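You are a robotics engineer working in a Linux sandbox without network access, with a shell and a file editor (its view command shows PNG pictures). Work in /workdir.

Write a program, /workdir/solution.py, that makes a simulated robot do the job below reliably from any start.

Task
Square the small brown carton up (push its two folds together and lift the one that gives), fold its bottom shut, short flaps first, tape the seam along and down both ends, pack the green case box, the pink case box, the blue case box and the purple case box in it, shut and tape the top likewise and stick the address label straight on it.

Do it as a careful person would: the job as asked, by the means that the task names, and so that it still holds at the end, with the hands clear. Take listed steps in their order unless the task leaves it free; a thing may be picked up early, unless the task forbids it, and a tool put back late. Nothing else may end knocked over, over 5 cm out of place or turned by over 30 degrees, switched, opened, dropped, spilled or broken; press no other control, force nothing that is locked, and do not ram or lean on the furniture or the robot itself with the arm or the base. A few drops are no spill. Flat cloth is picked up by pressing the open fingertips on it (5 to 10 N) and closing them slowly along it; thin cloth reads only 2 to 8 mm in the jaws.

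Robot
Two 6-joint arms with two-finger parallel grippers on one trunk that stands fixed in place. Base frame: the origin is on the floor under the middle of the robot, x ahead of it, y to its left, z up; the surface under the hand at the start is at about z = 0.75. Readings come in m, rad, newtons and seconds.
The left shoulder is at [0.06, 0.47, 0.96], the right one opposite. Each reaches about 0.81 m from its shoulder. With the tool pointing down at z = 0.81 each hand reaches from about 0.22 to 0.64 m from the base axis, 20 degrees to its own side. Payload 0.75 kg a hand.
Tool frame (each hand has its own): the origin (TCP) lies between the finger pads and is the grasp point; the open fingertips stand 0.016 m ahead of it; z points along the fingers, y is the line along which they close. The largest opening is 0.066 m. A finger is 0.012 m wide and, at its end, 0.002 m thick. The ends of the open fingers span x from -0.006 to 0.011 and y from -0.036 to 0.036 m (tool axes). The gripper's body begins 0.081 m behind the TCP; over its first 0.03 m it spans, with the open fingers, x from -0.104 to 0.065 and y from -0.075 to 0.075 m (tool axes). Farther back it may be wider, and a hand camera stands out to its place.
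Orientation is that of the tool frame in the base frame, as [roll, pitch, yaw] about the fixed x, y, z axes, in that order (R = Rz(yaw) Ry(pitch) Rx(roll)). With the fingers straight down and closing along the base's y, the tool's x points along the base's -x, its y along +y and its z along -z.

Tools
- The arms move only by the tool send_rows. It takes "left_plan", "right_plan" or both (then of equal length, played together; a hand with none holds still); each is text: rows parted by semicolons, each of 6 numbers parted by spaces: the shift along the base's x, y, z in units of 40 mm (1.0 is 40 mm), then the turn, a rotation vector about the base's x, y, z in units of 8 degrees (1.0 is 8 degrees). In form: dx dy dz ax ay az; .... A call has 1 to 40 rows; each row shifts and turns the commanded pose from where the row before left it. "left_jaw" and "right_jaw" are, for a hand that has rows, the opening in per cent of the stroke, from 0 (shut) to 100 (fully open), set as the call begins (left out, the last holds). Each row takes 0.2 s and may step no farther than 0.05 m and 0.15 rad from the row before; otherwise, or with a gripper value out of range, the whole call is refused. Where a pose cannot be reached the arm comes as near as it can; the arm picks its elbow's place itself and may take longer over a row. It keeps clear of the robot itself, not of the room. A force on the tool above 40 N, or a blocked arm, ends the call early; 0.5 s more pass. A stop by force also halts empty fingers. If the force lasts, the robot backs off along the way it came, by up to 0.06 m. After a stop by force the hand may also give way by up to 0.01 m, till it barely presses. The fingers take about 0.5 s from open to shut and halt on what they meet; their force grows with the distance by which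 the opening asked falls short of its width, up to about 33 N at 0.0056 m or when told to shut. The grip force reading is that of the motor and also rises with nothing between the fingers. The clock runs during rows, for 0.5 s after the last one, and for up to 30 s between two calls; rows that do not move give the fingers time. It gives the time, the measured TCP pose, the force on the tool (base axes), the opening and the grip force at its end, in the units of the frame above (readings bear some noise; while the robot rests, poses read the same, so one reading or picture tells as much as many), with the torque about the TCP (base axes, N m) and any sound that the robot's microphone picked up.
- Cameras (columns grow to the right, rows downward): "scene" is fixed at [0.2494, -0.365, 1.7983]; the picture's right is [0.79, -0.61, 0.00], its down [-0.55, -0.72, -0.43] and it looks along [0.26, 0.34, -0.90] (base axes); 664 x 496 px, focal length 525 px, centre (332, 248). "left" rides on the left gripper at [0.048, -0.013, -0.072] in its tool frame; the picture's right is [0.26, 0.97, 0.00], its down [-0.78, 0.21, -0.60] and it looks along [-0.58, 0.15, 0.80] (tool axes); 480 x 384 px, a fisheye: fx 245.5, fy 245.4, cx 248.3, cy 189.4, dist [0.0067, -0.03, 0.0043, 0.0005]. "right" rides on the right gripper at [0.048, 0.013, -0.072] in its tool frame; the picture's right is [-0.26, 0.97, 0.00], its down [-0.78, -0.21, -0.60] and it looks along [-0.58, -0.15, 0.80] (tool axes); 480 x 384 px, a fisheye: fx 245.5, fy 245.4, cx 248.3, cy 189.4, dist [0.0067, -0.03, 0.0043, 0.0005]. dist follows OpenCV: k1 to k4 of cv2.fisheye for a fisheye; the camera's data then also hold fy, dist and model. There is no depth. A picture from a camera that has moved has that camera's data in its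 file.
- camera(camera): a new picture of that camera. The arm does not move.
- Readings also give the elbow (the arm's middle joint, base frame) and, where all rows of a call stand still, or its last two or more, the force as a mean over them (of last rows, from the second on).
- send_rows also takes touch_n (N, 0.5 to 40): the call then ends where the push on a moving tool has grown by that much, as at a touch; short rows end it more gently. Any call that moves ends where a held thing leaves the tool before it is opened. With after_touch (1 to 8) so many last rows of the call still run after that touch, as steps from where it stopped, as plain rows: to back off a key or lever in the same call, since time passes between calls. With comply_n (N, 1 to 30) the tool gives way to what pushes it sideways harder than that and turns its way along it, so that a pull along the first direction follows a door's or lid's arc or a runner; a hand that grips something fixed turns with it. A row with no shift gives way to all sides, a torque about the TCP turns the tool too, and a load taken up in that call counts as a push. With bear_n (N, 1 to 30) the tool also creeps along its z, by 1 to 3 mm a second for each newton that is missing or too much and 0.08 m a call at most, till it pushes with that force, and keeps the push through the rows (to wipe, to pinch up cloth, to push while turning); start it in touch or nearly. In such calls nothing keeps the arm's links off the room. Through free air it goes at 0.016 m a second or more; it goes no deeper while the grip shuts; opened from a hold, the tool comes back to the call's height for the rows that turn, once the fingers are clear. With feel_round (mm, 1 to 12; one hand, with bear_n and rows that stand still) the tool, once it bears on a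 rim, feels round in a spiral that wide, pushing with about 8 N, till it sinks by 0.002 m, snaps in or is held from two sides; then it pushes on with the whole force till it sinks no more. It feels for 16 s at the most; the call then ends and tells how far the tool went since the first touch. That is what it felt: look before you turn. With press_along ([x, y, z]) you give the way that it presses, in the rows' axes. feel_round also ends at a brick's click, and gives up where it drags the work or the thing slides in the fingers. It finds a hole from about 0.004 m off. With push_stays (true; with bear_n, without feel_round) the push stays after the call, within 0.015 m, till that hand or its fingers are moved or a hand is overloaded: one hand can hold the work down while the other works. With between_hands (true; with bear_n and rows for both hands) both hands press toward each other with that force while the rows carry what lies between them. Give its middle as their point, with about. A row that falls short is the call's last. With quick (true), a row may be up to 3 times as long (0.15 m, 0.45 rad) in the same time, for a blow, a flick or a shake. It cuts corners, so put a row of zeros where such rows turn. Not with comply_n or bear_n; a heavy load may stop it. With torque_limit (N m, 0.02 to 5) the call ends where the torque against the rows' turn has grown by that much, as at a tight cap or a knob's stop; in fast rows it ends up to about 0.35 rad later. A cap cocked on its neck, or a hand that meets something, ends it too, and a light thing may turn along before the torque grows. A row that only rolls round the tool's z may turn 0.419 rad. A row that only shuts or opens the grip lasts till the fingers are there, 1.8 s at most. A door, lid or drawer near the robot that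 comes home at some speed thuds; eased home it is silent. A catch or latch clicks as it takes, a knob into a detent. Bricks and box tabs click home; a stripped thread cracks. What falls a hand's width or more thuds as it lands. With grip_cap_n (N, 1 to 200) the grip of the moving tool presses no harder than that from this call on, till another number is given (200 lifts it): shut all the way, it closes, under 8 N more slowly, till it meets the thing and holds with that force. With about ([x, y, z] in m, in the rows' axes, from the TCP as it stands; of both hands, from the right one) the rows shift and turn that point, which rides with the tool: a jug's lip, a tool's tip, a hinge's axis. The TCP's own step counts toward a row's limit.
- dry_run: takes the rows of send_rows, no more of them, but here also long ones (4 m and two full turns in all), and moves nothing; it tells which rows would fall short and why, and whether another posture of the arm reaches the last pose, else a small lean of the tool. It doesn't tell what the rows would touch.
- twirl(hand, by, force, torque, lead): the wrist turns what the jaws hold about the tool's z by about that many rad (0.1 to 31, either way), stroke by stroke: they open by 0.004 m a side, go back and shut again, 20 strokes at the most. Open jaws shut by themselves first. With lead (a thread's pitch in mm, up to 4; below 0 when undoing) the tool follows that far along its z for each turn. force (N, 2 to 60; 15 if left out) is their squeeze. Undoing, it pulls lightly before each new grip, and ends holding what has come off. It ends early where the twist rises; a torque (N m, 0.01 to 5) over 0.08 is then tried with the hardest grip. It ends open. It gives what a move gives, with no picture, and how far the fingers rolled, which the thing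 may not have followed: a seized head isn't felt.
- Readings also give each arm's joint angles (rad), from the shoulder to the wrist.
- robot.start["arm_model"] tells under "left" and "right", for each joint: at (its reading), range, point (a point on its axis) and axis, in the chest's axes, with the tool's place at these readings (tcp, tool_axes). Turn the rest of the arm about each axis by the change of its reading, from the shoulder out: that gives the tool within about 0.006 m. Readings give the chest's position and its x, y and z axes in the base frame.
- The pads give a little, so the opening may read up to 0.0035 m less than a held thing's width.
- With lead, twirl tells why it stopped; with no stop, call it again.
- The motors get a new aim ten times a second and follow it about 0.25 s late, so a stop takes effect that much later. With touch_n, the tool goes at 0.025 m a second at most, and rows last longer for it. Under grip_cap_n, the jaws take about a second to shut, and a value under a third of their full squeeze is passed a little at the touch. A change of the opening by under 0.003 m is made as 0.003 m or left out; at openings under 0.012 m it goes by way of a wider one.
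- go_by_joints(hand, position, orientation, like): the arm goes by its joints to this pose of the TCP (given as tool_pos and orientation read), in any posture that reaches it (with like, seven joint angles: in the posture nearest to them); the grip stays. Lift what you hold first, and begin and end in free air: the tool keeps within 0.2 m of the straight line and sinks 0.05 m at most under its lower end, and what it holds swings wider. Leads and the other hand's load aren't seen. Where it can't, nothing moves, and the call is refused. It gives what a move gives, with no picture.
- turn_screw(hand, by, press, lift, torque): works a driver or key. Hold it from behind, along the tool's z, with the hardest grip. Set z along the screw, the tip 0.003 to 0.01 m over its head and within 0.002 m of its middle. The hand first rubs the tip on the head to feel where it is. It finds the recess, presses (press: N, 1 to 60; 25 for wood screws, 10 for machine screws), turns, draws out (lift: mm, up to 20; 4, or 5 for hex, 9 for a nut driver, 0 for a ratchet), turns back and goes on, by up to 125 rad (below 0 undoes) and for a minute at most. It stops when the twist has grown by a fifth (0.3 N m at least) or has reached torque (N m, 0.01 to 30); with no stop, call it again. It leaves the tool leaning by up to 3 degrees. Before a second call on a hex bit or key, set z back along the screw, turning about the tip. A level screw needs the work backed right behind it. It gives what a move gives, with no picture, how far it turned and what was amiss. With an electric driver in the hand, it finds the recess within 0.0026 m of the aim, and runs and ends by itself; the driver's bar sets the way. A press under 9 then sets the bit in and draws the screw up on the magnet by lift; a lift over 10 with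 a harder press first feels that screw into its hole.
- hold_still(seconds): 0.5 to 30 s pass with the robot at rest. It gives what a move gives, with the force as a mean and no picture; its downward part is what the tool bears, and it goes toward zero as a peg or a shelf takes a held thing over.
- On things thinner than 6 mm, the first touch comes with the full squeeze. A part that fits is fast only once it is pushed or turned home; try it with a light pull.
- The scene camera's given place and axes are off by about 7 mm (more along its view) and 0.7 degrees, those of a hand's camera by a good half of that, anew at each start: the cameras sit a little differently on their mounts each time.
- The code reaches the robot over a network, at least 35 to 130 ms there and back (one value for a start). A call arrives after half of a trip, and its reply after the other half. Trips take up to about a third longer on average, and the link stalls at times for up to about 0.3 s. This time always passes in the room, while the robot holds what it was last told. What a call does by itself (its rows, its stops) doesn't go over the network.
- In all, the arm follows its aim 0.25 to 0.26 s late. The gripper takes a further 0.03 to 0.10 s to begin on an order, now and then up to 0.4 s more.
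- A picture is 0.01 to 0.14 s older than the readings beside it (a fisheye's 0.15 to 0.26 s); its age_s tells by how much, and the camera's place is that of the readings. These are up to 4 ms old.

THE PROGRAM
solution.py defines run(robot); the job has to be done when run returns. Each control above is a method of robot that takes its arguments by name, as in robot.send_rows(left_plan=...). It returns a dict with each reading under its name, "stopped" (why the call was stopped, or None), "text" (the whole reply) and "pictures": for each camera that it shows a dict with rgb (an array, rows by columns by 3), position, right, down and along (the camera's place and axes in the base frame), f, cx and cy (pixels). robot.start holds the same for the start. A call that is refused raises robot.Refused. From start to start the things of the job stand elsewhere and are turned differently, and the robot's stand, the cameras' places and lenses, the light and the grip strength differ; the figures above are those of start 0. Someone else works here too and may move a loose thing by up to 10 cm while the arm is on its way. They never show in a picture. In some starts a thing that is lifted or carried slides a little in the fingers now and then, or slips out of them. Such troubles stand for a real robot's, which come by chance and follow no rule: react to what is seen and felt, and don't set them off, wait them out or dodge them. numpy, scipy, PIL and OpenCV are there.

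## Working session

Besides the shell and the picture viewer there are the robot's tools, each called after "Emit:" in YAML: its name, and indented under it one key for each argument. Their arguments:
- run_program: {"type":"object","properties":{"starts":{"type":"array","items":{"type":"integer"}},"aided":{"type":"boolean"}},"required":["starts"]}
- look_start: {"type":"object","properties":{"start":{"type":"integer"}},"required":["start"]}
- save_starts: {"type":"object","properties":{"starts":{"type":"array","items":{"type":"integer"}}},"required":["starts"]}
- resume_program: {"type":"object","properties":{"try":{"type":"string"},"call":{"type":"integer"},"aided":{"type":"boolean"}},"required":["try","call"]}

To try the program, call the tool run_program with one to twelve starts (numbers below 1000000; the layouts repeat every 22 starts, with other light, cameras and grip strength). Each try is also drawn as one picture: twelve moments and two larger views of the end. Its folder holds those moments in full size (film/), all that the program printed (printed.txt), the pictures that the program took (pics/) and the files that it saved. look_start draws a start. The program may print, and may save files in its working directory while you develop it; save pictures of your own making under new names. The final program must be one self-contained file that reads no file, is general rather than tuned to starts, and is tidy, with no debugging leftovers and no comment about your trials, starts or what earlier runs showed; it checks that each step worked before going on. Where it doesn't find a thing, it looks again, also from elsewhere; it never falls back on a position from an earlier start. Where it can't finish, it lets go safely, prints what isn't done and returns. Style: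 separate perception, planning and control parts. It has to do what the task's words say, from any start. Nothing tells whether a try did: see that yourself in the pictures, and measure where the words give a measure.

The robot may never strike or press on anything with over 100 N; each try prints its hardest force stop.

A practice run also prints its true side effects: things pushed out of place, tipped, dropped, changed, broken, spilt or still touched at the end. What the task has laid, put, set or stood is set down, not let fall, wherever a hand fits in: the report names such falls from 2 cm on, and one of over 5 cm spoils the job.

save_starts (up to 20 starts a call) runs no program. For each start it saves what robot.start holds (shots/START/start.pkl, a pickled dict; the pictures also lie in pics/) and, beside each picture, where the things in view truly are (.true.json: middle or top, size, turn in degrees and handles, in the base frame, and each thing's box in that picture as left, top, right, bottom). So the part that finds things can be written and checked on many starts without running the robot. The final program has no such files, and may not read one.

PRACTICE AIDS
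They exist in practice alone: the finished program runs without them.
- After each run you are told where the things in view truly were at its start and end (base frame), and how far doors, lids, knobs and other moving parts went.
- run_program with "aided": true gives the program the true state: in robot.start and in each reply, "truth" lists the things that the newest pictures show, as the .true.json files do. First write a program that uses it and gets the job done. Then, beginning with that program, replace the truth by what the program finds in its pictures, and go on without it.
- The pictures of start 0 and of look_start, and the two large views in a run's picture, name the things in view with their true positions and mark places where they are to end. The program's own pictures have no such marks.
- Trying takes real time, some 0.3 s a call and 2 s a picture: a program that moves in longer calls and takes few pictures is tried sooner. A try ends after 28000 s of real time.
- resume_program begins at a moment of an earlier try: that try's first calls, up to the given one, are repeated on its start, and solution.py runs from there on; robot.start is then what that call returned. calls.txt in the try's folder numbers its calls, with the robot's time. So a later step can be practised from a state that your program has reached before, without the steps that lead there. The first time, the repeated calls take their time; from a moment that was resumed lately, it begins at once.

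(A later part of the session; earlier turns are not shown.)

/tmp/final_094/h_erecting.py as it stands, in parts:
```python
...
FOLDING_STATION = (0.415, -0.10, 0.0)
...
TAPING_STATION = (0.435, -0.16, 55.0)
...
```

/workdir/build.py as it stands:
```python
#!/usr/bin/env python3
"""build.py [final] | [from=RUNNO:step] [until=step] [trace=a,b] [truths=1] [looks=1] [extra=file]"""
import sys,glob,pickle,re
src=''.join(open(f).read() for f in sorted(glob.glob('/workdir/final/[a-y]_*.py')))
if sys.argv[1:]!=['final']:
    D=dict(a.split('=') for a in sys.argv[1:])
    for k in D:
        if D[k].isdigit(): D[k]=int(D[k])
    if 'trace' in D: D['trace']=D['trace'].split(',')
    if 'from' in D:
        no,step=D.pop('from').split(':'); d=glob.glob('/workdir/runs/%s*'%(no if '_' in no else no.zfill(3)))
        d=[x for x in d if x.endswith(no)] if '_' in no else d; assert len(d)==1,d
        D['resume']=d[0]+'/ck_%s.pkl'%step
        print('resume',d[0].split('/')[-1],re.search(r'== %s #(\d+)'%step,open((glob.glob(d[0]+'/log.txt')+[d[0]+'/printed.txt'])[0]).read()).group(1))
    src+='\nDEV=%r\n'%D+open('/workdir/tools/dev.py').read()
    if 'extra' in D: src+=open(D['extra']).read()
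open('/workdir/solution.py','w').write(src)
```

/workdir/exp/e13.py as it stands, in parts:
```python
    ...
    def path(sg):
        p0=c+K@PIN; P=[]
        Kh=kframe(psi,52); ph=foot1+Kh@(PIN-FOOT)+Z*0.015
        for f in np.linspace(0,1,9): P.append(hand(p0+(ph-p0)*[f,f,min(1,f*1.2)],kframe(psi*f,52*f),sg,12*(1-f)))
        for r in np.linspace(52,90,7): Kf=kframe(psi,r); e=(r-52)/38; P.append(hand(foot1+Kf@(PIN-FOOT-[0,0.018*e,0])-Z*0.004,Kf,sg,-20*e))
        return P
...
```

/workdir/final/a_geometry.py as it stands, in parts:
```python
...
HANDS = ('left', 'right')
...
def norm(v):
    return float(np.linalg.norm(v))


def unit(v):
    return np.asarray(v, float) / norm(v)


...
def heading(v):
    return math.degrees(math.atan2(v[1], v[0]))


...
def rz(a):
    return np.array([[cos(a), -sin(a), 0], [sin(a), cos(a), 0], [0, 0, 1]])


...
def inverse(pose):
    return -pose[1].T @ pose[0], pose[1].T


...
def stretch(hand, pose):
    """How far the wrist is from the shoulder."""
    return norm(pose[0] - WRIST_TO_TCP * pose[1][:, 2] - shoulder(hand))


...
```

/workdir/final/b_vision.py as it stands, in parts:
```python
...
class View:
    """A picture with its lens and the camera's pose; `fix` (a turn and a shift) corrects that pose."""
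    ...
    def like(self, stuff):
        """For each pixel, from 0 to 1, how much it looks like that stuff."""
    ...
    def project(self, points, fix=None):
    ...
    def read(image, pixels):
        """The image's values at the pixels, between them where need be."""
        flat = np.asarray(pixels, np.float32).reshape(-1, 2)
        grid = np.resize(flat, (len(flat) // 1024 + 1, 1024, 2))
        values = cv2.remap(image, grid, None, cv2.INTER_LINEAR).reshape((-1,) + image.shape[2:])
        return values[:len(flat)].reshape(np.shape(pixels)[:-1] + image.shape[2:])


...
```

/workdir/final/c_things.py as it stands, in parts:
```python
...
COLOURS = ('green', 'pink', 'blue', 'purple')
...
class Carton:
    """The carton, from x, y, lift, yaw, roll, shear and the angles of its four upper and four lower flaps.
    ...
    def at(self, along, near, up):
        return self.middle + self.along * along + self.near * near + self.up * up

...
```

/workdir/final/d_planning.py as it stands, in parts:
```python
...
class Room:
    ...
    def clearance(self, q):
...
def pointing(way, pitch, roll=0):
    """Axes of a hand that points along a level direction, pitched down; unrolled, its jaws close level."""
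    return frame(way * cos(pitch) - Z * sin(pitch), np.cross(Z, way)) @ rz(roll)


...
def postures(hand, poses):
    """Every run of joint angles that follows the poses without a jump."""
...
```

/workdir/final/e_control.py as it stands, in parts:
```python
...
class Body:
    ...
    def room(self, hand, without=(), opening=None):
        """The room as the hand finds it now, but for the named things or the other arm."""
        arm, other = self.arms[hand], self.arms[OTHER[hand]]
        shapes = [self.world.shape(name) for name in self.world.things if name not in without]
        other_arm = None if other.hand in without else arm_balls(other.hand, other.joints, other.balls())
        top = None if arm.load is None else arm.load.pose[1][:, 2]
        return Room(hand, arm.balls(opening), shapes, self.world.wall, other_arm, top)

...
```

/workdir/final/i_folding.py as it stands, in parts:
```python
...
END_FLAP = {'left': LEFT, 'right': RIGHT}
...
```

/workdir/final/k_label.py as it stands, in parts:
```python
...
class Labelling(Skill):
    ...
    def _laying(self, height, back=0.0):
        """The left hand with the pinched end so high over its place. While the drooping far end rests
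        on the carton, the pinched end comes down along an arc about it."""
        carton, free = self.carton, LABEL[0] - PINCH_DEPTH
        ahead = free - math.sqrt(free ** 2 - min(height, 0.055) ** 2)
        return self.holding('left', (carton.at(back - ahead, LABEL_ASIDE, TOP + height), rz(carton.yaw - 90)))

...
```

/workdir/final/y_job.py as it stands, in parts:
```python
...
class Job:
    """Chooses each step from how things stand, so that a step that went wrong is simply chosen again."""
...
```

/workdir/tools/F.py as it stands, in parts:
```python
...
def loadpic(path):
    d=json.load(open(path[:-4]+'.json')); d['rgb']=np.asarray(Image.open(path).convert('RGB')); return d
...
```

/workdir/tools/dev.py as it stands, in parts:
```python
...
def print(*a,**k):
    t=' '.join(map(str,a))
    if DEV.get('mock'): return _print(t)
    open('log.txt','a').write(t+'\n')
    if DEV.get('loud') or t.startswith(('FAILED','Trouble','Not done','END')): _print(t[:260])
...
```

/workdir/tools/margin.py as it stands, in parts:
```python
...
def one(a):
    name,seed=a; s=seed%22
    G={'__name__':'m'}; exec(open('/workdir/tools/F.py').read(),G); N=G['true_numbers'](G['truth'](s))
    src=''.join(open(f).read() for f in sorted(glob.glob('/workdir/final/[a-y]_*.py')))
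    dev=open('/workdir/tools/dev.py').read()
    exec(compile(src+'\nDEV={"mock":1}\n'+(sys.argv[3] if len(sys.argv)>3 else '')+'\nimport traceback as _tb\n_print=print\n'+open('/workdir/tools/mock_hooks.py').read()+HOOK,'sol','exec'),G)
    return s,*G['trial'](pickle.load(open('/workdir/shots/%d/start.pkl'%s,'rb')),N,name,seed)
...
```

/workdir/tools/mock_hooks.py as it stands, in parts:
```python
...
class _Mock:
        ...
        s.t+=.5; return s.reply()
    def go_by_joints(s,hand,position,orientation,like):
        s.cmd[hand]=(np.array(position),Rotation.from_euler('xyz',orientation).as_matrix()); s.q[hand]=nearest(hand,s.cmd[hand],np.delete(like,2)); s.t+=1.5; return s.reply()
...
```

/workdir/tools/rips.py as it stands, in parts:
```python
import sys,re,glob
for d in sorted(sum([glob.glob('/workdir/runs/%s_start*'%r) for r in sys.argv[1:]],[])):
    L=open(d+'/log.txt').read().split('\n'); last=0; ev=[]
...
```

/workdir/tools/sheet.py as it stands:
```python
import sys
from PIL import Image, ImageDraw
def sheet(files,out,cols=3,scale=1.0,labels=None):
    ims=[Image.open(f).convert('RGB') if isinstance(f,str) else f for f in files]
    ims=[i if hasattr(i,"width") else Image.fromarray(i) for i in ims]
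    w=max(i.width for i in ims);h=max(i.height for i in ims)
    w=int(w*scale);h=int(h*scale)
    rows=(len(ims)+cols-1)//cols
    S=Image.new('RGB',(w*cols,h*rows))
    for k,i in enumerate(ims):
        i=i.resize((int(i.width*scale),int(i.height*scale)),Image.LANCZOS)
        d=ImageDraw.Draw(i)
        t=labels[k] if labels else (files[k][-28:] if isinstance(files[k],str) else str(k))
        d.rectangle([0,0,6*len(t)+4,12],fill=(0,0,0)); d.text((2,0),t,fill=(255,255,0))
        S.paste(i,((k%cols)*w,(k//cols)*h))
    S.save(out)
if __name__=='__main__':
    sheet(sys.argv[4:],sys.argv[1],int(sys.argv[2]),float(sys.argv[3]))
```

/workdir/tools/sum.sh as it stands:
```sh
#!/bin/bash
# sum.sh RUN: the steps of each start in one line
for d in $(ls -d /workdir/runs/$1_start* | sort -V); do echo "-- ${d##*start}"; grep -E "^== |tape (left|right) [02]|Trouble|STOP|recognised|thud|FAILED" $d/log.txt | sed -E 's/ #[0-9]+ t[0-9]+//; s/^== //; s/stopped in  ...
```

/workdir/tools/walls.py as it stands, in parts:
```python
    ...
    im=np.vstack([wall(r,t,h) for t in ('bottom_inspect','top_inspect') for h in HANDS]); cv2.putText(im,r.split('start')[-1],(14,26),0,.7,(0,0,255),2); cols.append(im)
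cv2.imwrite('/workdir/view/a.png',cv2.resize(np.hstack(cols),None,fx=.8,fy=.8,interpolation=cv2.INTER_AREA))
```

```bash
cd /workdir; cat > tools/fin.py <<'E'
"""fin.py RUN [starts]: verification sheet for runs without a log: both walls after bottom and top tape, packed carton, end"""
import sys,glob,re,cv2,numpy as np
exec(open('/workdir/tools/F.py').read())
rows=[]
for d in sorted(glob.glob('/workdir/runs/%s_start*'%sys.argv[1]),key=lambda d:int(d.split('start')[-1])):
    if len(sys.argv)>2 and d.split('start')[-1] not in sys.argv[2:]: continue
    js=sorted(glob.glob(d+'/pics/*.json'),key=lambda f:int(os.path.basename(f).split('_')[0])); J=[json.load(open(f)) for f in js]; ims=[]; at={}
    for top in (0,1):
        c=Carton([*TAPING_STATION[:2],0,TAPING_STATION[2],0,0]+[90]*4+[90*top]*4)
        for h in HANDS:
            face=END_FLAP[h]; want=[c.hinges[face]-pointing(-rz(heading(c.out[face])-s)@X,36+e)[:,2]*(.25+m) for s in (15,30,45) for e in (0,10,-10) for m in (0,.04)]
            k=[i for i,(f,j) in enumerate(zip(js,J)) if h in os.path.basename(f) and np.linalg.norm(np.array(want)-j['position'],axis=1).min()<.028
               and unit(c.hinges[face]-j['position'])@(np.column_stack([j['right'],j['down'],j['along']])@[0,-.27,.96])>.96 and i>20 and (top or 1)]
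            k=[i for i in k if i+1<len(js) and i>0 and ('left' in os.path.basename(js[i-1]) or 'scene' in os.path.basename(js[i-1]) or 1)]
            if top==0: k=[i for i in k if J[i]['position'][2]>1.045]
            else: k=[i for i in k if J[i]['position'][2]<1.045]
            if k: at[top]=k[-1]
            ims.append(cv2.rotate(cv2.imread(js[k[-1]][:-5]+'.png'),cv2.ROTATE_180)[144:384,60:420] if k else np.zeros((240,360,3),np.uint8))
    # the packed carton: the scene picture, between the two tapings, in which the four colours show most inside it
    best=(0,None); c=Carton([*FOLDING_STATION[:2],0,FOLDING_STATION[2],0,0]+[0]*4+[90]*4)
    for i in range(at.get(0,0),at.get(1,len(js))):
        if 'scene' in os.path.basename(js[i]):
            p=loadpic(js[i][:-5]+'.png'); v=View(p,(np.array(p['position']),np.column_stack([p['right'],p['down'],p['along']])))
            px=v.project(np.array([c.at(a,b,-.01) for a in np.arange(-.12,.12,.004) for b in np.arange(-.085,.085,.004)]))
            s=sum(np.sqrt(v.read(v.like(k),px).sum()) for k in COLOURS)
            if s>best[0]: best=(s,i)
    last=max(i for i,f in enumerate(js) if 'scene' in os.path.basename(f))
    for i,y in ((best[1],-.11),(last,-.16)):
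        if i is None: ims.append(np.zeros((240,240,3),np.uint8)); continue
        p=loadpic(js[i][:-5]+'.png'); P=(np.array([.42,y,.83])-p['position'])@np.column_stack([p['right'],p['down'],p['along']]); c=P[:2]/P[2]*p['f']+[p['cx'],p['cy']]; s=int(.36*p['f']/P[2])
        ims.append(cv2.resize(cv2.getRectSubPix(cv2.imread(js[i][:-5]+'.png'),(s,s),tuple(c)),(240,240),interpolation=cv2.INTER_CUBIC))
    r=cv2.resize(np.hstack(ims),None,fx=.75,fy=.75,interpolation=cv2.INTER_AREA); cv2.putText(r,d.split('start')[-1],(4,16),0,.6,(0,0,255),2); rows.append(r)
cv2.imwrite('/workdir/view/a.png',np.vstack(rows))
E
python3 tools/fin.py 109 44 50 53 56
```

```text
(no output)
```

View /workdir/view/a.png

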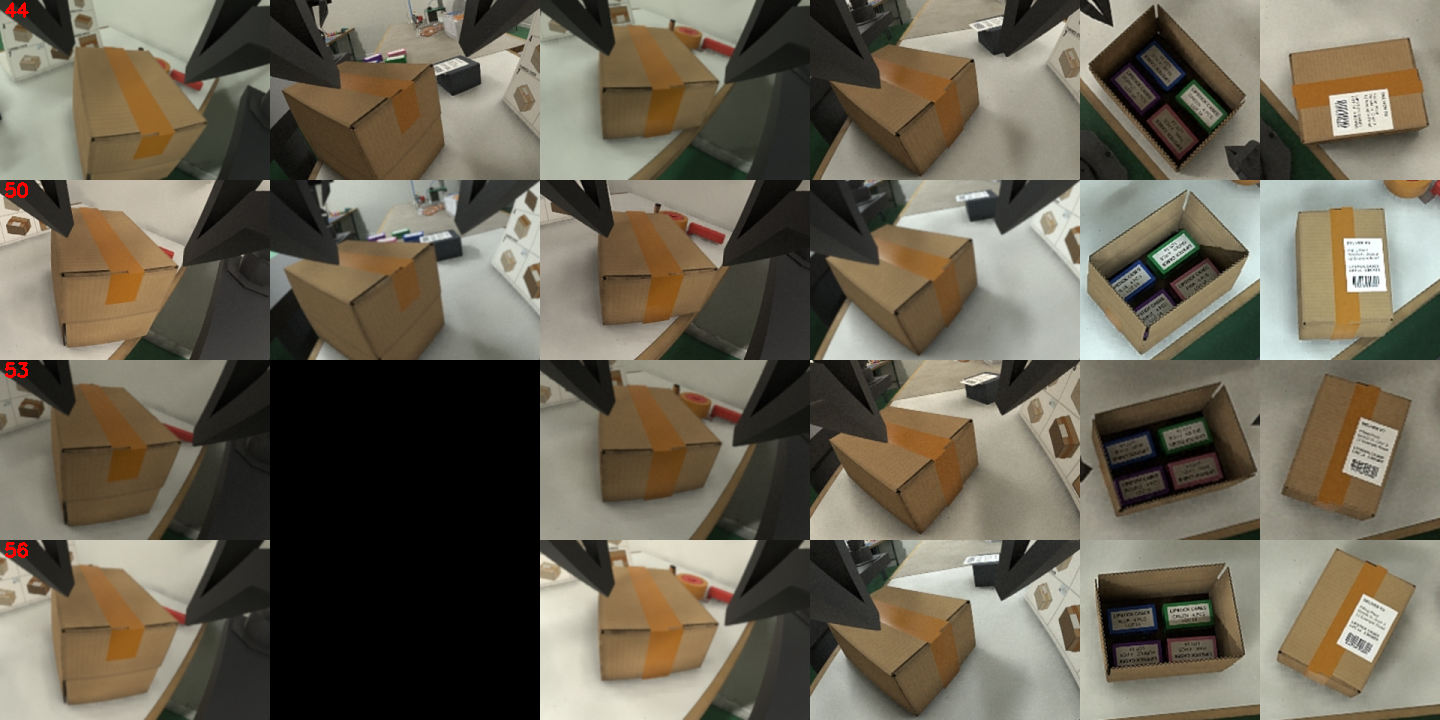

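```bash
cd /workdir; sed -i 's/.min()<.028/.min()<.042/; s/>.96 and i>20/>.93 and i>20/' tools/fin.py; python3 tools/fin.py 109 53 56; ./build.py troubles=14
```

```text
(no output)
```

View /workdir/view/a.png

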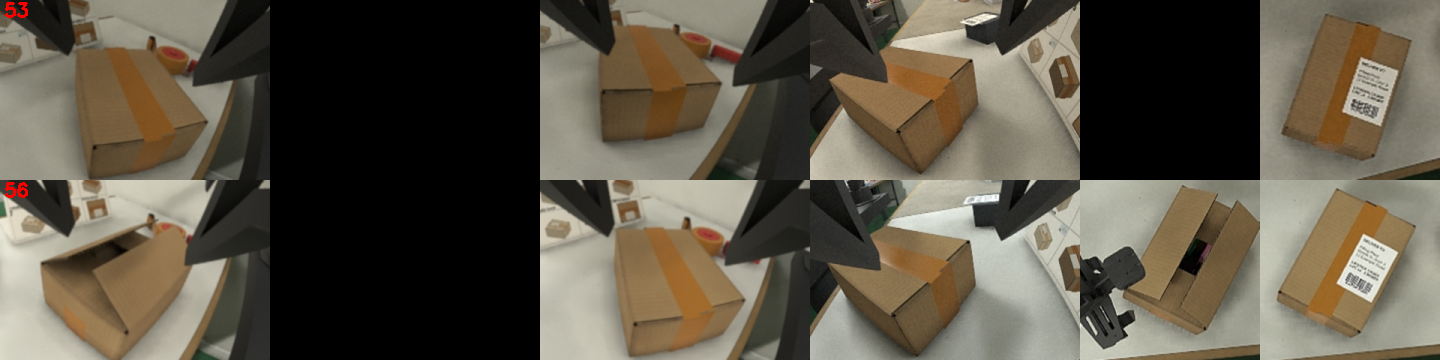

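Emit:
run_program:
  starts: [47,59,60,61,62,63,64,65]

```text
start 47: the program ran to its end; ended at 1647 s after 843 calls; force stops 0; side effects: none; picture: runs/110_start47/film.png
truly, at the start (base frame, m): small brown carton middle [0.437, -0.069, 0.752], turned -93.0 degrees; green case box middle [0.385, 0.203, 0.769], turned 4.0 degrees; small brown carton inside top [0.392, -0.066, 0.838], turned -93.0 degrees; pink case box middle [0.504, 0.169, 0.769], turned -90.0 degrees; blue case box middle [0.62, 0.096, 0.769], turned 49.0 degrees; purple case box middle [0.657, -0.25, 0.769], turned 134.0 degrees; address label middle [0.652, 0.243, 0.825], turned -73.0 degrees; small brown carton left bottom flap middle [0.349, -0.029, 0.759], turned to 0.0 degrees (shut 90.0, open 0.0); small brown carton front bottom flap middle [0.343, -0.064, 0.752], turned to 0.0 degrees (shut 90.0, open 0.0); small brown carton left wall middle [0.439, -0.034, 0.759], turned to 2.0 degrees (shut 90.0, open 0.0); small brown carton back bottom flap middle [0.334, -0.234, 0.762], turned to 0.0 degrees (shut 90.0, open 0.0); small brown carton back wall middle [0.428, -0.238, 0.762], turned to 178.0 degrees (shut 90.0, open 0.0); small brown carton left top flap middle [0.529, -0.038, 0.759], turned to 0.0 degrees (shut 90.0, open 0.0); small brown carton front top flap middle [0.531, -0.074, 0.752], turned to 0.0 degrees (shut 90.0, open 0.0); small brown carton back top flap middle [0.522, -0.243, 0.762], turned to 0.0 degrees (shut 90.0, open 0.0)
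truly, at the end (base frame, m): small brown carton middle [0.478, -0.084, 0.802], turned -36.0 degrees; address label middle [0.404, -0.19, 0.855], turned -126.0 degrees
truly, parts that move: small brown carton left bottom flap turns from 90 (shut) to 0 (open) degrees: 0 at the start, 0 to 136.3 on the way, 89.7 at the end; small brown carton front bottom flap turns from 90 (shut) to 0 (open) degrees: 0 at the start, 0 to 90.3 on the way, 90 at the end; small brown carton left wall turns from 90 (shut) to 0 (open) degrees: 2 at the start, 2 to 135 on the way, 87.8 at the end; small brown carton back bottom flap turns from 90 (shut) to 0 (open) degrees: 0 at the start, -1.1 to 90.3 on the way, 90 at the end; small brown carton back wall turns from 90 (shut) to 0 (open) degrees: 178 at the start, 45 to 178 on the way, 92.2 at the end; small brown carton left top flap turns from 90 (shut) to 0 (open) degrees: 0 at the start, 0 to 123.9 on the way, 90 at the end; small brown carton front top flap turns from 90 (shut) to 0 (open) degrees: 0 at the start, -1.1 to 90.3 on the way, 90.2 at the end; small brown carton back top flap turns from 90 (shut) to 0 (open) degrees: 0 at the start, 0 to 90.3 on the way, 90.3 at the end
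Trouble at "clear blue": stopped in row 5 (left hand): the held thing left the tool; the commanded pose is now the measured one
END #843 t1646 skew 0.1

start 59: the program ran to its end; ended at 1654 s after 904 calls; force stops 0; side effects: none; picture: runs/110_start59/film.png
truly, at the start (base frame, m): small brown carton middle [0.411, -0.038, 0.752], turned -85.0 degrees; green case box middle [0.324, 0.158, 0.769], turned -41.0 degrees; small brown carton inside top [0.367, -0.042, 0.838], turned -85.0 degrees; pink case box middle [0.325, 0.305, 0.769], turned 165.0 degrees; blue case box middle [0.479, 0.199, 0.769], turned -59.0 degrees; purple case box middle [0.632, -0.219, 0.769], turned -74.0 degrees; address label middle [0.647, 0.124, 0.825], turned -58.0 degrees; small brown carton left bottom flap middle [0.318, -0.01, 0.759], turned to 0.0 degrees (shut 90.0, open 0.0); small brown carton front bottom flap middle [0.318, -0.046, 0.752], turned to 0.0 degrees (shut 90.0, open 0.0); small brown carton left wall middle [0.408, -0.003, 0.759], turned to 2.0 degrees (shut 90.0, open 0.0); small brown carton back bottom flap middle [0.332, -0.215, 0.762], turned to 0.0 degrees (shut 90.0, open 0.0); small brown carton back wall middle [0.426, -0.207, 0.762], turned to 178.0 degrees (shut 90.0, open 0.0); small brown carton left top flap middle [0.498, 0.005, 0.759], turned to 0.0 degrees (shut 90.0, open 0.0); small brown carton front top flap middle [0.505, -0.029, 0.752], turned to 0.0 degrees (shut 90.0, open 0.0); small brown carton back top flap middle [0.519, -0.199, 0.762], turned to 0.0 degrees (shut 90.0, open 0.0); label feeder middle [0.669, 0.137, 0.787], turned -58.0 degrees
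truly, at the end (base frame, m): small brown carton middle [0.478, -0.084, 0.802], turned -37.0 degrees; address label middle [0.402, -0.192, 0.855], turned -131.0 degrees; red tape gun middle [0.443, -0.445, 0.779], turned 7.0 degrees
truly, parts that move: small brown carton left bottom flap turns from 90 (shut) to 0 (open) degrees: 0 at the start, 0 to 136.3 on the way, 89.7 at the end; small brown carton front bottom flap turns from 90 (shut) to 0 (open) degrees: 0 at the start, 0 to 90.3 on the way, 90 at the end; small brown carton left wall turns from 90 (shut) to 0 (open) degrees: 2 at the start, 2 to 135 on the way, 87.8 at the end; small brown carton back bottom flap turns from 90 (shut) to 0 (open) degrees: 0 at the start, -5.6 to 90.3 on the way, 90 at the end; small brown carton back wall turns from 90 (shut) to 0 (open) degrees: 178 at the start, 45 to 178 on the way, 92.2 at the end; small brown carton left top flap turns from 90 (shut) to 0 (open) degrees: 0 at the start, 0 to 125 on the way, 89.9 at the end; small brown carton front top flap turns from 90 (shut) to 0 (open) degrees: 0 at the start, -0.2 to 90.3 on the way, 90.2 at the end; small brown carton back top flap turns from 90 (shut) to 0 (open) degrees: 0 at the start, 0 to 90.3 on the way, 90.2 at the end
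Trouble at "clear blue": stopped in row 7 (left hand): the held thing left the tool; the commanded pose is now the measured one
Trouble at "stand": the carton has not come out as it should
END #904 t1653 skew -3.4

start 60: the program ran to its end; ended at 1612 s after 871 calls; force stops 0; side effects: none; picture: runs/110_start60/film.png
truly, at the start (base frame, m): small brown carton middle [0.459, -0.173, 0.752], turned -90.0 degrees; green case box middle [0.39, 0.063, 0.769], turned 2.0 degrees; small brown carton inside top [0.415, -0.173, 0.838], turned -90.0 degrees; pink case box middle [0.453, 0.234, 0.769], turned -22.0 degrees; blue case box middle [0.534, 0.054, 0.769], turned -83.0 degrees; purple case box middle [0.717, -0.238, 0.769], turned 101.0 degrees; address label middle [0.625, 0.11, 0.825], turned -90.0 degrees; small brown carton front bottom flap middle [0.365, -0.173, 0.752], turned to 0.0 degrees (shut 90.0, open 0.0); small brown carton left bottom flap middle [0.369, -0.138, 0.759], turned to 0.0 degrees (shut 90.0, open 0.0); label feeder middle [0.651, 0.11, 0.787], turned -90.0 degrees; small brown carton back bottom flap middle [0.366, -0.343, 0.762], turned to 0.0 degrees (shut 90.0, open 0.0); small brown carton left wall middle [0.459, -0.138, 0.759], turned to 2.0 degrees (shut 90.0, open 0.0); small brown carton back wall middle [0.46, -0.343, 0.762], turned to 178.0 degrees (shut 90.0, open 0.0); small brown carton left top flap middle [0.549, -0.137, 0.759], turned to 0.0 degrees (shut 90.0, open 0.0); small brown carton front top flap middle [0.553, -0.173, 0.752], turned to 0.0 degrees (shut 90.0, open 0.0); small brown carton back top flap middle [0.553, -0.342, 0.762], turned to 0.0 degrees (shut 90.0, open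 0.0)
truly, at the end (base frame, m): small brown carton middle [0.477, -0.089, 0.802], turned -36.0 degrees; address label middle [0.403, -0.196, 0.855], turned -125.0 degrees
truly, parts that move: small brown carton front bottom flap turns from 90 (shut) to 0 (open) degrees: 0 at the start, 0 to 90.3 on the way, 90 at the end; small brown carton left bottom flap turns from 90 (shut) to 0 (open) degrees: 0 at the start, 0 to 136.6 on the way, 89.7 at the end; small brown carton back bottom flap turns from 90 (shut) to 0 (open) degrees: 0 at the start, -2.8 to 90.3 on the way, 90 at the end; small brown carton left wall turns from 90 (shut) to 0 (open) degrees: 2 at the start, 2 to 135 on the way, 87.8 at the end; small brown carton back wall turns from 90 (shut) to 0 (open) degrees: 178 at the start, 45 to 178 on the way, 92.2 at the end; small brown carton left top flap turns from 90 (shut) to 0 (open) degrees: 0 at the start, 0 to 126.2 on the way, 90 at the end; small brown carton front top flap turns from 90 (shut) to 0 (open) degrees: 0 at the start, -0.7 to 90.3 on the way, 90.2 at the end; small brown carton back top flap turns from 90 (shut) to 0 (open) degrees: 0 at the start, -0.7 to 90.3 on the way, 90.2 at the end
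END #871 t1612 skew 0.3

start 61: the program ran to its end; ended at 1611 s after 855 calls; force stops 0; side effects: none; picture: runs/110_start61/film.png
truly, at the start (base frame, m): small brown carton middle [0.424, -0.099, 0.752], turned -95.0 degrees; green case box middle [0.477, 0.099, 0.769], turned 101.0 degrees; small brown carton inside top [0.38, -0.095, 0.838], turned -95.0 degrees; pink case box middle [0.351, 0.094, 0.769], turned -13.0 degrees; blue case box middle [0.623, -0.092, 0.769], turned 108.0 degrees; purple case box middle [0.674, -0.346, 0.769], turned 163.0 degrees; address label middle [0.595, 0.199, 0.825], turned -118.0 degrees; small brown carton back bottom flap middle [0.316, -0.26, 0.762], turned to 0.0 degrees (shut 90.0, open 0.0); small brown carton back wall middle [0.41, -0.269, 0.762], turned to 178.0 degrees (shut 90.0, open 0.0); small brown carton front bottom flap middle [0.331, -0.091, 0.752], turned to 0.0 degrees (shut 90.0, open 0.0); small brown carton left bottom flap middle [0.338, -0.056, 0.759], turned to 0.0 degrees (shut 90.0, open 0.0); small brown carton back top flap middle [0.503, -0.277, 0.762], turned to 0.0 degrees (shut 90.0, open 0.0); small brown carton left wall middle [0.427, -0.064, 0.759], turned to 2.0 degrees (shut 90.0, open 0.0); small brown carton front top flap middle [0.518, -0.107, 0.752], turned to 0.0 degrees (shut 90.0, open 0.0); small brown carton left top flap middle [0.517, -0.072, 0.759], turned to 0.0 degrees (shut 90.0, open 0.0); label feeder middle [0.618, 0.187, 0.787], turned -118.0 degrees
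truly, at the end (base frame, m): small brown carton middle [0.476, -0.093, 0.802], turned -36.0 degrees; address label middle [0.401, -0.198, 0.855], turned -126.0 degrees; small brown carton back top flap middle [0.404, -0.202, 0.853], turned to 90.3 degrees (shut 90.0, open 0.0)
truly, parts that move: small brown carton back bottom flap turns from 90 (shut) to 0 (open) degrees: 0 at the start, -4.6 to 90.3 on the way, 90 at the end; small brown carton back wall turns from 90 (shut) to 0 (open) degrees: 178 at the start, 45 to 178 on the way, 92.2 at the end; small brown carton front bottom flap turns from 90 (shut) to 0 (open) degrees: 0 at the start, 0 to 90.3 on the way, 90 at the end; small brown carton left bottom flap turns from 90 (shut) to 0 (open) degrees: 0 at the start, 0 to 137 on the way, 89.7 at the end; small brown carton back top flap turns from 90 (shut) to 0 (open) degrees: 0 at the start, 0 to 90.3 on the way, 90.3 at the end; small brown carton left wall turns from 90 (shut) to 0 (open) degrees: 2 at the start, 2 to 135 on the way, 87.8 at the end; small brown carton front top flap turns from 90 (shut) to 0 (open) degrees: 0 at the start, -0.3 to 90.3 on the way, 90.2 at the end; small brown carton left top flap turns from 90 (shut) to 0 (open) degrees: 0 at the start, 0 to 126.9 on the way, 90 at the end
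END #855 t1611 skew -0.1

start 62: the program ran to its end; ended at 1521 s after 811 calls; force stops 0; side effects: none; picture: runs/110_start62/film.png
truly, at the start (base frame, m): green case box middle [0.315, 0.153, 0.769], turned -59.0 degrees; small brown carton inside top [0.369, -0.052, 0.838], turned -89.0 degrees; pink case box middle [0.319, 0.289, 0.769], turned 113.0 degrees; blue case box middle [0.426, 0.178, 0.769], turned 79.0 degrees; purple case box middle [0.67, -0.143, 0.769], turned -80.0 degrees; address label middle [0.655, 0.132, 0.825], turned -63.0 degrees; small brown carton front bottom flap middle [0.319, -0.052, 0.752], turned to 0.0 degrees (shut 90.0, open 0.0); small brown carton left bottom flap middle [0.323, -0.017, 0.759], turned to 0.0 degrees (shut 90.0, open 0.0); small brown carton back bottom flap middle [0.322, -0.222, 0.762], turned to 0.0 degrees (shut 90.0, open 0.0); small brown carton left wall middle [0.413, -0.016, 0.759], turned to 2.0 degrees (shut 90.0, open 0.0); small brown carton back wall middle [0.416, -0.221, 0.762], turned to 178.0 degrees (shut 90.0, open 0.0); small brown carton left top flap middle [0.503, -0.014, 0.759], turned to 0.0 degrees (shut 90.0, open 0.0); small brown carton front top flap middle [0.507, -0.049, 0.752], turned to 0.0 degrees (shut 90.0, open 0.0); small brown carton back top flap middle [0.51, -0.219, 0.762], turned to 0.0 degrees (shut 90.0, open 0.0); label feeder middle [0.678, 0.144, 0.787], turned -63.0 degrees
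truly, at the end (base frame, m): small brown carton middle [0.48, -0.085, 0.802], turned -36.0 degrees; address label middle [0.403, -0.191, 0.855], turned -127.0 degrees; red tape gun middle [0.445, -0.453, 0.779], turned 8.0 degrees
truly, parts that move: small brown carton front bottom flap turns from 90 (shut) to 0 (open) degrees: 0 at the start, 0 to 90.3 on the way, 90 at the end; small brown carton left bottom flap turns from 90 (shut) to 0 (open) degrees: 0 at the start, 0 to 137.2 on the way, 89.7 at the end; small brown carton back bottom flap turns from 90 (shut) to 0 (open) degrees: 0 at the start, -3.5 to 90.3 on the way, 90 at the end; small brown carton left wall turns from 90 (shut) to 0 (open) degrees: 2 at the start, 2 to 135 on the way, 87.8 at the end; small brown carton back wall turns from 90 (shut) to 0 (open) degrees: 178 at the start, 45 to 178 on the way, 92.2 at the end; small brown carton left top flap turns from 90 (shut) to 0 (open) degrees: 0 at the start, 0 to 127.8 on the way, 90 at the end; small brown carton front top flap turns from 90 (shut) to 0 (open) degrees: 0 at the start, -0.6 to 90.3 on the way, 90.2 at the end; small brown carton back top flap turns from 90 (shut) to 0 (open) degrees: 0 at the start, -1.3 to 90.3 on the way, 90.3 at the end
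END #811 t1520 skew -0.2

start 63: the program ran to its end; ended at 1563 s after 828 calls; force stops 0; side effects: none; picture: runs/110_start63/film.png
truly, at the start (base frame, m): small brown carton middle [0.43, -0.235, 0.752], turned -90.0 degrees; green case box middle [0.637, -0.144, 0.769], turned -103.0 degrees; small brown carton inside top [0.385, -0.235, 0.838], turned -90.0 degrees; pink case box middle [0.326, 0.017, 0.769], turned -121.0 degrees; blue case box middle [0.474, 0.044, 0.769], turned -118.0 degrees; purple case box middle [0.651, -0.359, 0.769], turned -3.0 degrees; address label middle [0.575, 0.01, 0.825], turned -90.0 degrees; small brown carton back wall middle [0.43, -0.405, 0.762], turned to 178.0 degrees (shut 90.0, open 0.0); small brown carton back bottom flap middle [0.336, -0.405, 0.762], turned to 0.0 degrees (shut 90.0, open 0.0); small brown carton back top flap middle [0.524, -0.405, 0.762], turned to 0.0 degrees (shut 90.0, open 0.0); small brown carton left wall middle [0.43, -0.2, 0.759], turned to 2.0 degrees (shut 90.0, open 0.0); small brown carton front bottom flap middle [0.336, -0.235, 0.752], turned to 0.0 degrees (shut 90.0, open 0.0); small brown carton front top flap middle [0.524, -0.235, 0.752], turned to 0.0 degrees (shut 90.0, open 0.0); small brown carton left bottom flap middle [0.34, -0.2, 0.759], turned to 0.0 degrees (shut 90.0, open 0.0); small brown carton left top flap middle [0.52, -0.2, 0.759], turned to 0.0 degrees (shut 90.0, open 0.0); label feeder middle [0.601, 0.01, 0.787], turned -90.0 degrees
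truly, at the end (base frame, m): small brown carton middle [0.478, -0.088, 0.802], turned -36.0 degrees; address label middle [0.405, -0.195, 0.855], turned -127.0 degrees
truly, parts that move: small brown carton back wall turns from 90 (shut) to 0 (open) degrees: 178 at the start, 45 to 178 on the way, 92.1 at the end; small brown carton back bottom flap turns from 90 (shut) to 0 (open) degrees: 0 at the start, -4.4 to 90.3 on the way, 90 at the end; small brown carton back top flap turns from 90 (shut) to 0 (open) degrees: 0 at the start, -19.5 to 90.3 on the way, 90.2 at the end; small brown carton left wall turns from 90 (shut) to 0 (open) degrees: 2 at the start, 2 to 135 on the way, 87.9 at the end; small brown carton front bottom flap turns from 90 (shut) to 0 (open) degrees: 0 at the start, -1.5 to 90.3 on the way, 90 at the end; small brown carton front top flap turns from 90 (shut) to 0 (open) degrees: 0 at the start, 0 to 90.3 on the way, 90.2 at the end; small brown carton left bottom flap turns from 90 (shut) to 0 (open) degrees: 0 at the start, 0 to 136.1 on the way, 89.7 at the end; small brown carton left top flap turns from 90 (shut) to 0 (open) degrees: 0 at the start, 0 to 123.1 on the way, 89.9 at the end
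END #828 t1562 skew -0.4

start 64: the program ran to its end; ended at 1782 s after 989 calls; force stops 0; side effects: order label is still touched; picture: runs/110_start64/film.png
truly, at the start (base frame, m): green case box middle [0.603, -0.073, 0.769], turned -84.0 degrees; small brown carton inside top [0.382, -0.193, 0.838], turned -83.0 degrees; pink case box middle [0.295, 0.065, 0.769], turned 91.0 degrees; blue case box middle [0.377, 0.007, 0.769], turned 85.0 degrees; purple case box middle [0.615, -0.221, 0.769], turned -99.0 degrees; address label middle [0.566, 0.077, 0.825], turned -62.0 degrees; small brown carton left bottom flap middle [0.333, -0.163, 0.759], turned to 0.0 degrees (shut 90.0, open 0.0); small brown carton front bottom flap middle [0.333, -0.198, 0.752], turned to 0.0 degrees (shut 90.0, open 0.0); small brown carton left wall middle [0.423, -0.152, 0.759], turned to 2.0 degrees (shut 90.0, open 0.0); small brown carton back bottom flap middle [0.353, -0.367, 0.762], turned to 0.0 degrees (shut 90.0, open 0.0); small brown carton back wall middle [0.446, -0.356, 0.762], turned to 178.0 degrees (shut 90.0, open 0.0); small brown carton left top flap middle [0.512, -0.142, 0.759], turned to 0.0 degrees (shut 90.0, open 0.0); small brown carton front top flap middle [0.52, -0.176, 0.752], turned to 0.0 degrees (shut 90.0, open 0.0); small brown carton back top flap middle [0.54, -0.345, 0.762], turned to 0.0 degrees (shut 90.0, open 0.0); label feeder middle [0.589, 0.09, 0.787], turned -62.0 degrees
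truly, at the end (base frame, m): small brown carton middle [0.483, -0.084, 0.802], turned -35.0 degrees; address label middle [0.268, 0.488, 1.09], turned 137.0 degrees; red tape gun middle [0.395, -0.601, 0.779], turned 5.0 degrees
truly, parts that move: small brown carton left bottom flap turns from 90 (shut) to 0 (open) degrees: 0 at the start, 0 to 137.1 on the way, 89.7 at the end; small brown carton front bottom flap turns from 90 (shut) to 0 (open) degrees: 0 at the start, 0 to 90.3 on the way, 90 at the end; small brown carton left wall turns from 90 (shut) to 0 (open) degrees: 2 at the start, 2 to 135 on the way, 87.8 at the end; small brown carton back bottom flap turns from 90 (shut) to 0 (open) degrees: 0 at the start, -2.5 to 90.3 on the way, 90 at the end; small brown carton back wall turns from 90 (shut) to 0 (open) degrees: 178 at the start, 45 to 178 on the way, 92.2 at the end; small brown carton left top flap turns from 90 (shut) to 0 (open) degrees: 0 at the start, 0 to 126.9 on the way, 90 at the end; small brown carton front top flap turns from 90 (shut) to 0 (open) degrees: 0 at the start, -0.9 to 90.3 on the way, 90.3 at the end; small brown carton back top flap turns from 90 (shut) to 0 (open) degrees: 0 at the start, -7.8 to 90.7 on the way, 90.2 at the end
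Trouble at "square": the fold did not give
Trouble at "peel": the left hand has no room for the next move
Trouble at "label": the left hand has no room for the next move
Trouble at "label": the left hand has no room for the next move
Trouble at "label": the left hand has no room for the next move
Trouble at "label": the left hand has no room for the next move
Trouble at "label": the left hand has no room for the next move
Trouble at "label": the left hand has no room for the next move
Trouble at "label": the left hand has no room for the next move
Trouble at "label": the left hand has no room for the next move
Trouble at "label": the left hand has no room for the next move
Trouble at "label": the left hand has no room for the next move
Not done: sticking the label on straight
END #989 t1782 skew None

start 65: the program ran to its end; ended at 1615 s after 828 calls; force stops 0; side effects: none; picture: runs/110_start65/film.png
truly, at the start (base frame, m): small brown carton middle [0.439, -0.047, 0.752], turned -92.0 degrees; green case box middle [0.419, 0.154, 0.769], turned -12.0 degrees; small brown carton inside top [0.394, -0.045, 0.838], turned -92.0 degrees; pink case box middle [0.45, 0.256, 0.769], turned 90.0 degrees; blue case box middle [0.645, 0.072, 0.769], turned 144.0 degrees; purple case box middle [0.649, -0.115, 0.769], turned -88.0 degrees; address label middle [0.624, 0.215, 0.825], turned -100.0 degrees; small brown carton back bottom flap middle [0.34, -0.214, 0.762], turned to 0.0 degrees (shut 90.0, open 0.0); small brown carton front bottom flap middle [0.345, -0.044, 0.752], turned to 0.0 degrees (shut 90.0, open 0.0); small brown carton left bottom flap middle [0.35, -0.009, 0.759], turned to 0.0 degrees (shut 90.0, open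 0.0); small brown carton back wall middle [0.434, -0.216, 0.762], turned to 178.0 degrees (shut 90.0, open 0.0); small brown carton left wall middle [0.44, -0.011, 0.759], turned to 2.0 degrees (shut 90.0, open 0.0); small brown carton back top flap middle [0.528, -0.219, 0.762], turned to 0.0 degrees (shut 90.0, open 0.0); small brown carton front top flap middle [0.532, -0.049, 0.752], turned to 0.0 degrees (shut 90.0, open 0.0); small brown carton left top flap middle [0.53, -0.014, 0.759], turned to 0.0 degrees (shut 90.0, open 0.0); red tape gun middle [0.449, -0.453, 0.779], turned 5.0 degrees
truly, at the end (base frame, m): small brown carton middle [0.485, -0.089, 0.802], turned -36.0 degrees; address label middle [0.411, -0.196, 0.855], turned -126.0 degrees; red tape gun middle [0.445, -0.45, 0.779], turned 8.0 degrees
truly, parts that move: small brown carton back bottom flap turns from 90 (shut) to 0 (open) degrees: 0 at the start, -2.6 to 90.3 on the way, 90 at the end; small brown carton front bottom flap turns from 90 (shut) to 0 (open) degrees: 0 at the start, 0 to 90.3 on the way, 90 at the end; small brown carton left bottom flap turns from 90 (shut) to 0 (open) degrees: 0 at the start, 0 to 136.7 on the way, 89.7 at the end; small brown carton back wall turns from 90 (shut) to 0 (open) degrees: 178 at the start, 45 to 178 on the way, 92.2 at the end; small brown carton left wall turns from 90 (shut) to 0 (open) degrees: 2 at the start, 2 to 135 on the way, 87.8 at the end; small brown carton back top flap turns from 90 (shut) to 0 (open) degrees: 0 at the start, 0 to 90.3 on the way, 90.2 at the end; small brown carton front top flap turns from 90 (shut) to 0 (open) degrees: 0 at the start, -0.3 to 90.3 on the way, 90.2 at the end; small brown carton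 left top flap turns from 90 (shut) to 0 (open) degrees: 0 at the start, 0 to 125.9 on the way, 90 at the end
END #828 t1614 skew -0.3
```

```bash
cd /workdir; tools/sum.sh 110 | cut -c1-900; grep -A22 "== top_inspect" runs/110_start64/log.txt | cut -c1-200; grep -B3 -A14 'Trouble at "stand"' runs/110_start59/log.txt | cut -c1-200
```

```text
-- 47
survey c_green c_pink flat c_blue c_purple c_blue2 #138 STOP (left hand): left Trouble at "clear blue": (left hand): left c_blue3 recover c_blue4 square stand b_short b_fork b_long >b_tape gun b_tape gun_back 0.06 0.06 b_inspect >flip flip green pink blue purple >top_short top_short top_fork top_long >top_tape gun2 top_tape gun_back2 0.084 0.084 top_inspect peel label label_inspect 
-- 59
survey c_pink #66 STOP (left hand): left Trouble at "clear blue": (left hand): left c_blue recover c_blue2 c_blue3 c_blue4 c_green c_purple c_purple2 c_purple3 c_purple4 square recognised 5 1 [ 0.4 -0.13 0. -4.93 -90. -14.84 0.02 0.11 0.08 0.06] Trouble at "stand": the carton has not come out as it should stand recover2 b_short b_fork b_long >b_tape gun b_tape gun_back 0.06 0.06 b_inspect >flip flip green pink blue purple >top_short top_short top_fork top_long >top_tape gun2 top_tape gun_back2 0.084 0.084 top_inspect peel label label_inspect 
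-- 60
survey c_pink c_green c_green2 c_green3 c_blue c_blue2 flat flat2 c_purple c_purple2 c_purple3 square stand b_short b_fork b_long >b_tape gun b_tape gun_back 0.06 0.062 b_inspect >flip flip green pink blue purple purple2 >top_short top_short top_fork top_long >top_tape gun2 top_tape gun_back2 0.084 0.084 top_inspect peel label label_inspect 
-- 61
survey c_green c_pink flat c_blue c_purple c_blue2 c_blue3 c_blue4 c_blue5 square stand b_short b_fork b_long >b_tape gun b_tape gun_back 0.058 0.058 b_inspect >flip flip green pink blue purple purple2 >top_short top_short top_fork top_long >top_tape gun2 top_tape gun_back2 0.084 0.084 top_inspect peel label label_inspect 
-- 62
survey c_pink c_pink2 c_blue c_green c_purple c_purple2 c_purple3 square stand b_short b_fork b_long >b_tape gun b_tape gun_back 0.06 0.06 b_inspect >flip flip green pink blue purple >top_short top_short top_fork top_long >top_tape gun2 top_tape gun_back2 0.084 0.084 top_inspect peel label label_inspect 
-- 63
survey c_blue c_blue2 c_pink flat c_green c_green2 c_purple c_purple2 c_purple3 square stand b_short b_fork b_long >b_tape gun b_tape gun_back 0.062 0.06 b_inspect >flip flip green pink blue purple >top_short top_short top_fork top_long >top_tape gun2 top_tape gun_back2 0.084 0.084 top_inspect peel label label_inspect 
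-- 64
survey c_pink c_blue flat c_green c_purple c_green2 c_green3 Trouble at "square": the fold did not give square recover square2 stand b_short b_fork b_long >b_tape gun b_tape gun_back 0.06 0.06 b_inspect >flip flip green pink blue blue2 purple >top_short top_short top_fork top_long #715 STOP (right hand): left #717 STOP (right hand): left >top_tape gun2 top_tape gun_back2 0.084 0.084 top_inspect Trouble at "peel": the left hand has no room for the next move peel recover2 Trouble at "label": the left hand has no room for the next move label recover3 Trouble at "label": the left hand has no room for the next move label2 recover4 Trouble at "label": the left hand has no room for the next move label3 recover5 Trouble at "label": the left hand has no room for the next move label4 recover6 Trouble at "label": the left hand has no room for the next move label5 recover7 Trouble at "label": the le
-- 65
survey c_pink c_green flat c_blue c_blue2 c_purple c_purple2 c_purple3 square stand b_short b_fork b_long >b_tape gun b_tape gun_back 0.06 0.06 b_inspect >flip flip green pink blue purple >top_short top_short top_fork top_long >top_tape gun2 top_tape gun_back2 0.084 0.084 top_inspect peel label label_inspect 
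== top_inspect #834 t1540
   at #855 choose:1071 < approach:1371 < _hover:2582 < take:2561
   #855  |L tip 438 6 909 e(0 0 -1) F(1 0 -5) g0.2 |R tip 353 -317 991 e(0 3 -4) F(-2 0 1) g66.0
    est [ 434 -159  804] yaw 54.4 roll 0 sh 2.5 up [90 89 90 89]
Trouble at "peel": the left hand has no room for the next move
== peel #856 t1574
    est [ 433 -159  804] yaw 54.6 roll 0 sh 2.0 up [90 81 92 80]
== recover2 #870 t1599
   at #870 choose:1071 < approach:1371 < _hover:2582 < stick:2592
   #870  |L tip 437 4 979 e(0 0 9) F(1 -3 -2) g0.2
    est [ 433 -159  804] yaw 54.6 roll 0 sh 2.0 up [90 81 92 80]
Trouble at "label": the left hand has no room for the next move
== label #871 t1599
    est [ 433 -159  804] yaw 54.5 roll 0 sh 2.1 up [89 80 92 80]
== recover3 #882 t1618
   at #882 choose:1071 < approach:1371 < _hover:2582 < stick:2592
   #882  |L tip 437 5 1045 e(0 1 5) F(2 -4 -2) g0.2
    est [ 433 -159  804] yaw 54.5 roll 0 sh 2.1 up [89 80 92 80]
Trouble at "label": the left hand has no room for the next move
== label2 #883 t1618
    est [ 433 -158  804] yaw 54.6 roll 0 sh 2.3 up [88 80 93 80]
== recover4 #894 t1636
   at #894 choose:1071 < approach:1371 < _hover:2582 < stick:2592
   at #234 verify:1505 < stand_up:2052
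   #234 
    est [ 408 -110  886] yaw -4.0 roll 0 sh 0.0 up [0 0 0 0]
Trouble at "stand": the carton has not come out as it should
== stand #235 t408
    est [ 413 -106  886] yaw -4.0 roll 0 sh -1.0 up [0 0 0 0]
== recover2 #248 t438
    est [ 413 -107  886] yaw -3.1 roll 0 sh -2.1 up [83  1 82 -2]
== bottom_short #275 t498
    est [ 417 -107  886] yaw -5.2 roll 0 sh -0.1 up [86 36 87 -1]
== bottom_fork #302 t556
    est [ 418 -109  886] yaw -6.2 roll 0 sh 0.5 up [88 53 88 53]
== bottom_long #321 t610
    est [ 436 -157  886] yaw 54.7 roll 0 sh -2.0 up [89 52 88 53]
== slide_to_bottom_tape #355 t666
    est [ 436 -157  886] yaw 54.6 roll 0 sh -2.0 up [89 52 88 53]
== gun #367 t688
  #383 heard rip
```

```bash
cd /workdir; cat > tools/ck.py <<'E'
"""helper: job=load('110_start64','peel') from a checkpoint, with the current code"""
exec(open('/workdir/tools/F.py').read())
class _U(pickle.Unpickler):
    def persistent_load(s,k): return None if k in ('robot','none') else globals()[k[6:]]
def load(run,tag):
    n,name,state=_U(open('/workdir/runs/%s/ck_%s.pkl'%(run,tag),'rb')).load(); job=Job.__new__(Job); job.__dict__.update(state); return job
E
cat > /tmp/t64.py <<'E'
exec(open('/workdir/tools/ck.py').read())
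for run in ('110_start64','110_start59','110_start63','110_start60','110_start61'):
    job=load(run,'peel'); L=job.labelling; arm=job.body.arms['left']; print(run,job.world['feeder'][:4],job.world['carton'][:4])
    g=inverse(arm.load.pose); print('  grip skew',round(heading(g[1][:,2])), 'y',g[1][:,1].round(2))
    P=[L._laying(h) for h in (0.11,0.055,0.012)]; room=job.body.room('left',['carton'])
    print('  stretch',[round(stretch('left',p),3) for p in P],[ (round(min(room.clearance(q) for q in r),3),r[0].round(2)) for r in postures('left',P)])
E
python3 /tmp/t64.py
```

```text
110_start64 [ 0.5886  0.0857  0.75   28.0907] [ 0.4335 -0.1592  0.     54.3964]
  grip skew -25 y [-0.34  0.16 -0.93]
  stretch [0.532, 0.526, 0.511] []
110_start59 [ 0.6727  0.1344  0.75   32.8779] [ 0.4335 -0.1586  0.     52.9121]
  grip skew -20 y [-0.35  0.13 -0.93]
  stretch [0.532, 0.525, 0.511] [(np.float64(0.06), array([ 1.14,  0.71,  1.2 ,  1.93, -0.15, -0.31]))]
110_start63 [0.6    0.0126 0.75   0.9926] [ 0.432  -0.1609  0.     54.3405]
  grip skew -5 y [-0.37  0.03 -0.93]
  stretch [0.554, 0.548, 0.534] [(np.float64(0.06), array([ 1.25,  0.8 ,  1.03,  1.89, -0.52, -0.14]))]
110_start60 [0.651  0.1142 0.75   0.2264] [ 0.4312 -0.1601  0.     54.7845]
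  grip skew 0 y [0.37 0.   0.93]
  stretch [0.564, 0.558, 0.545] [(np.float64(0.06), array([ 1.28,  0.84,  0.95, -1.23,  0.65, -0.14]))]
110_start61 [  0.6194   0.1981   0.75   -27.8079] [ 0.4329 -0.1573  0.     54.6763]
  grip skew 0 y [0.37 0.   0.93]
  stretch [0.561, 0.555, 0.542] [(np.float64(0.06), array([ 1.27,  0.83,  0.97, -1.24,  0.64, -0.13]))]
```

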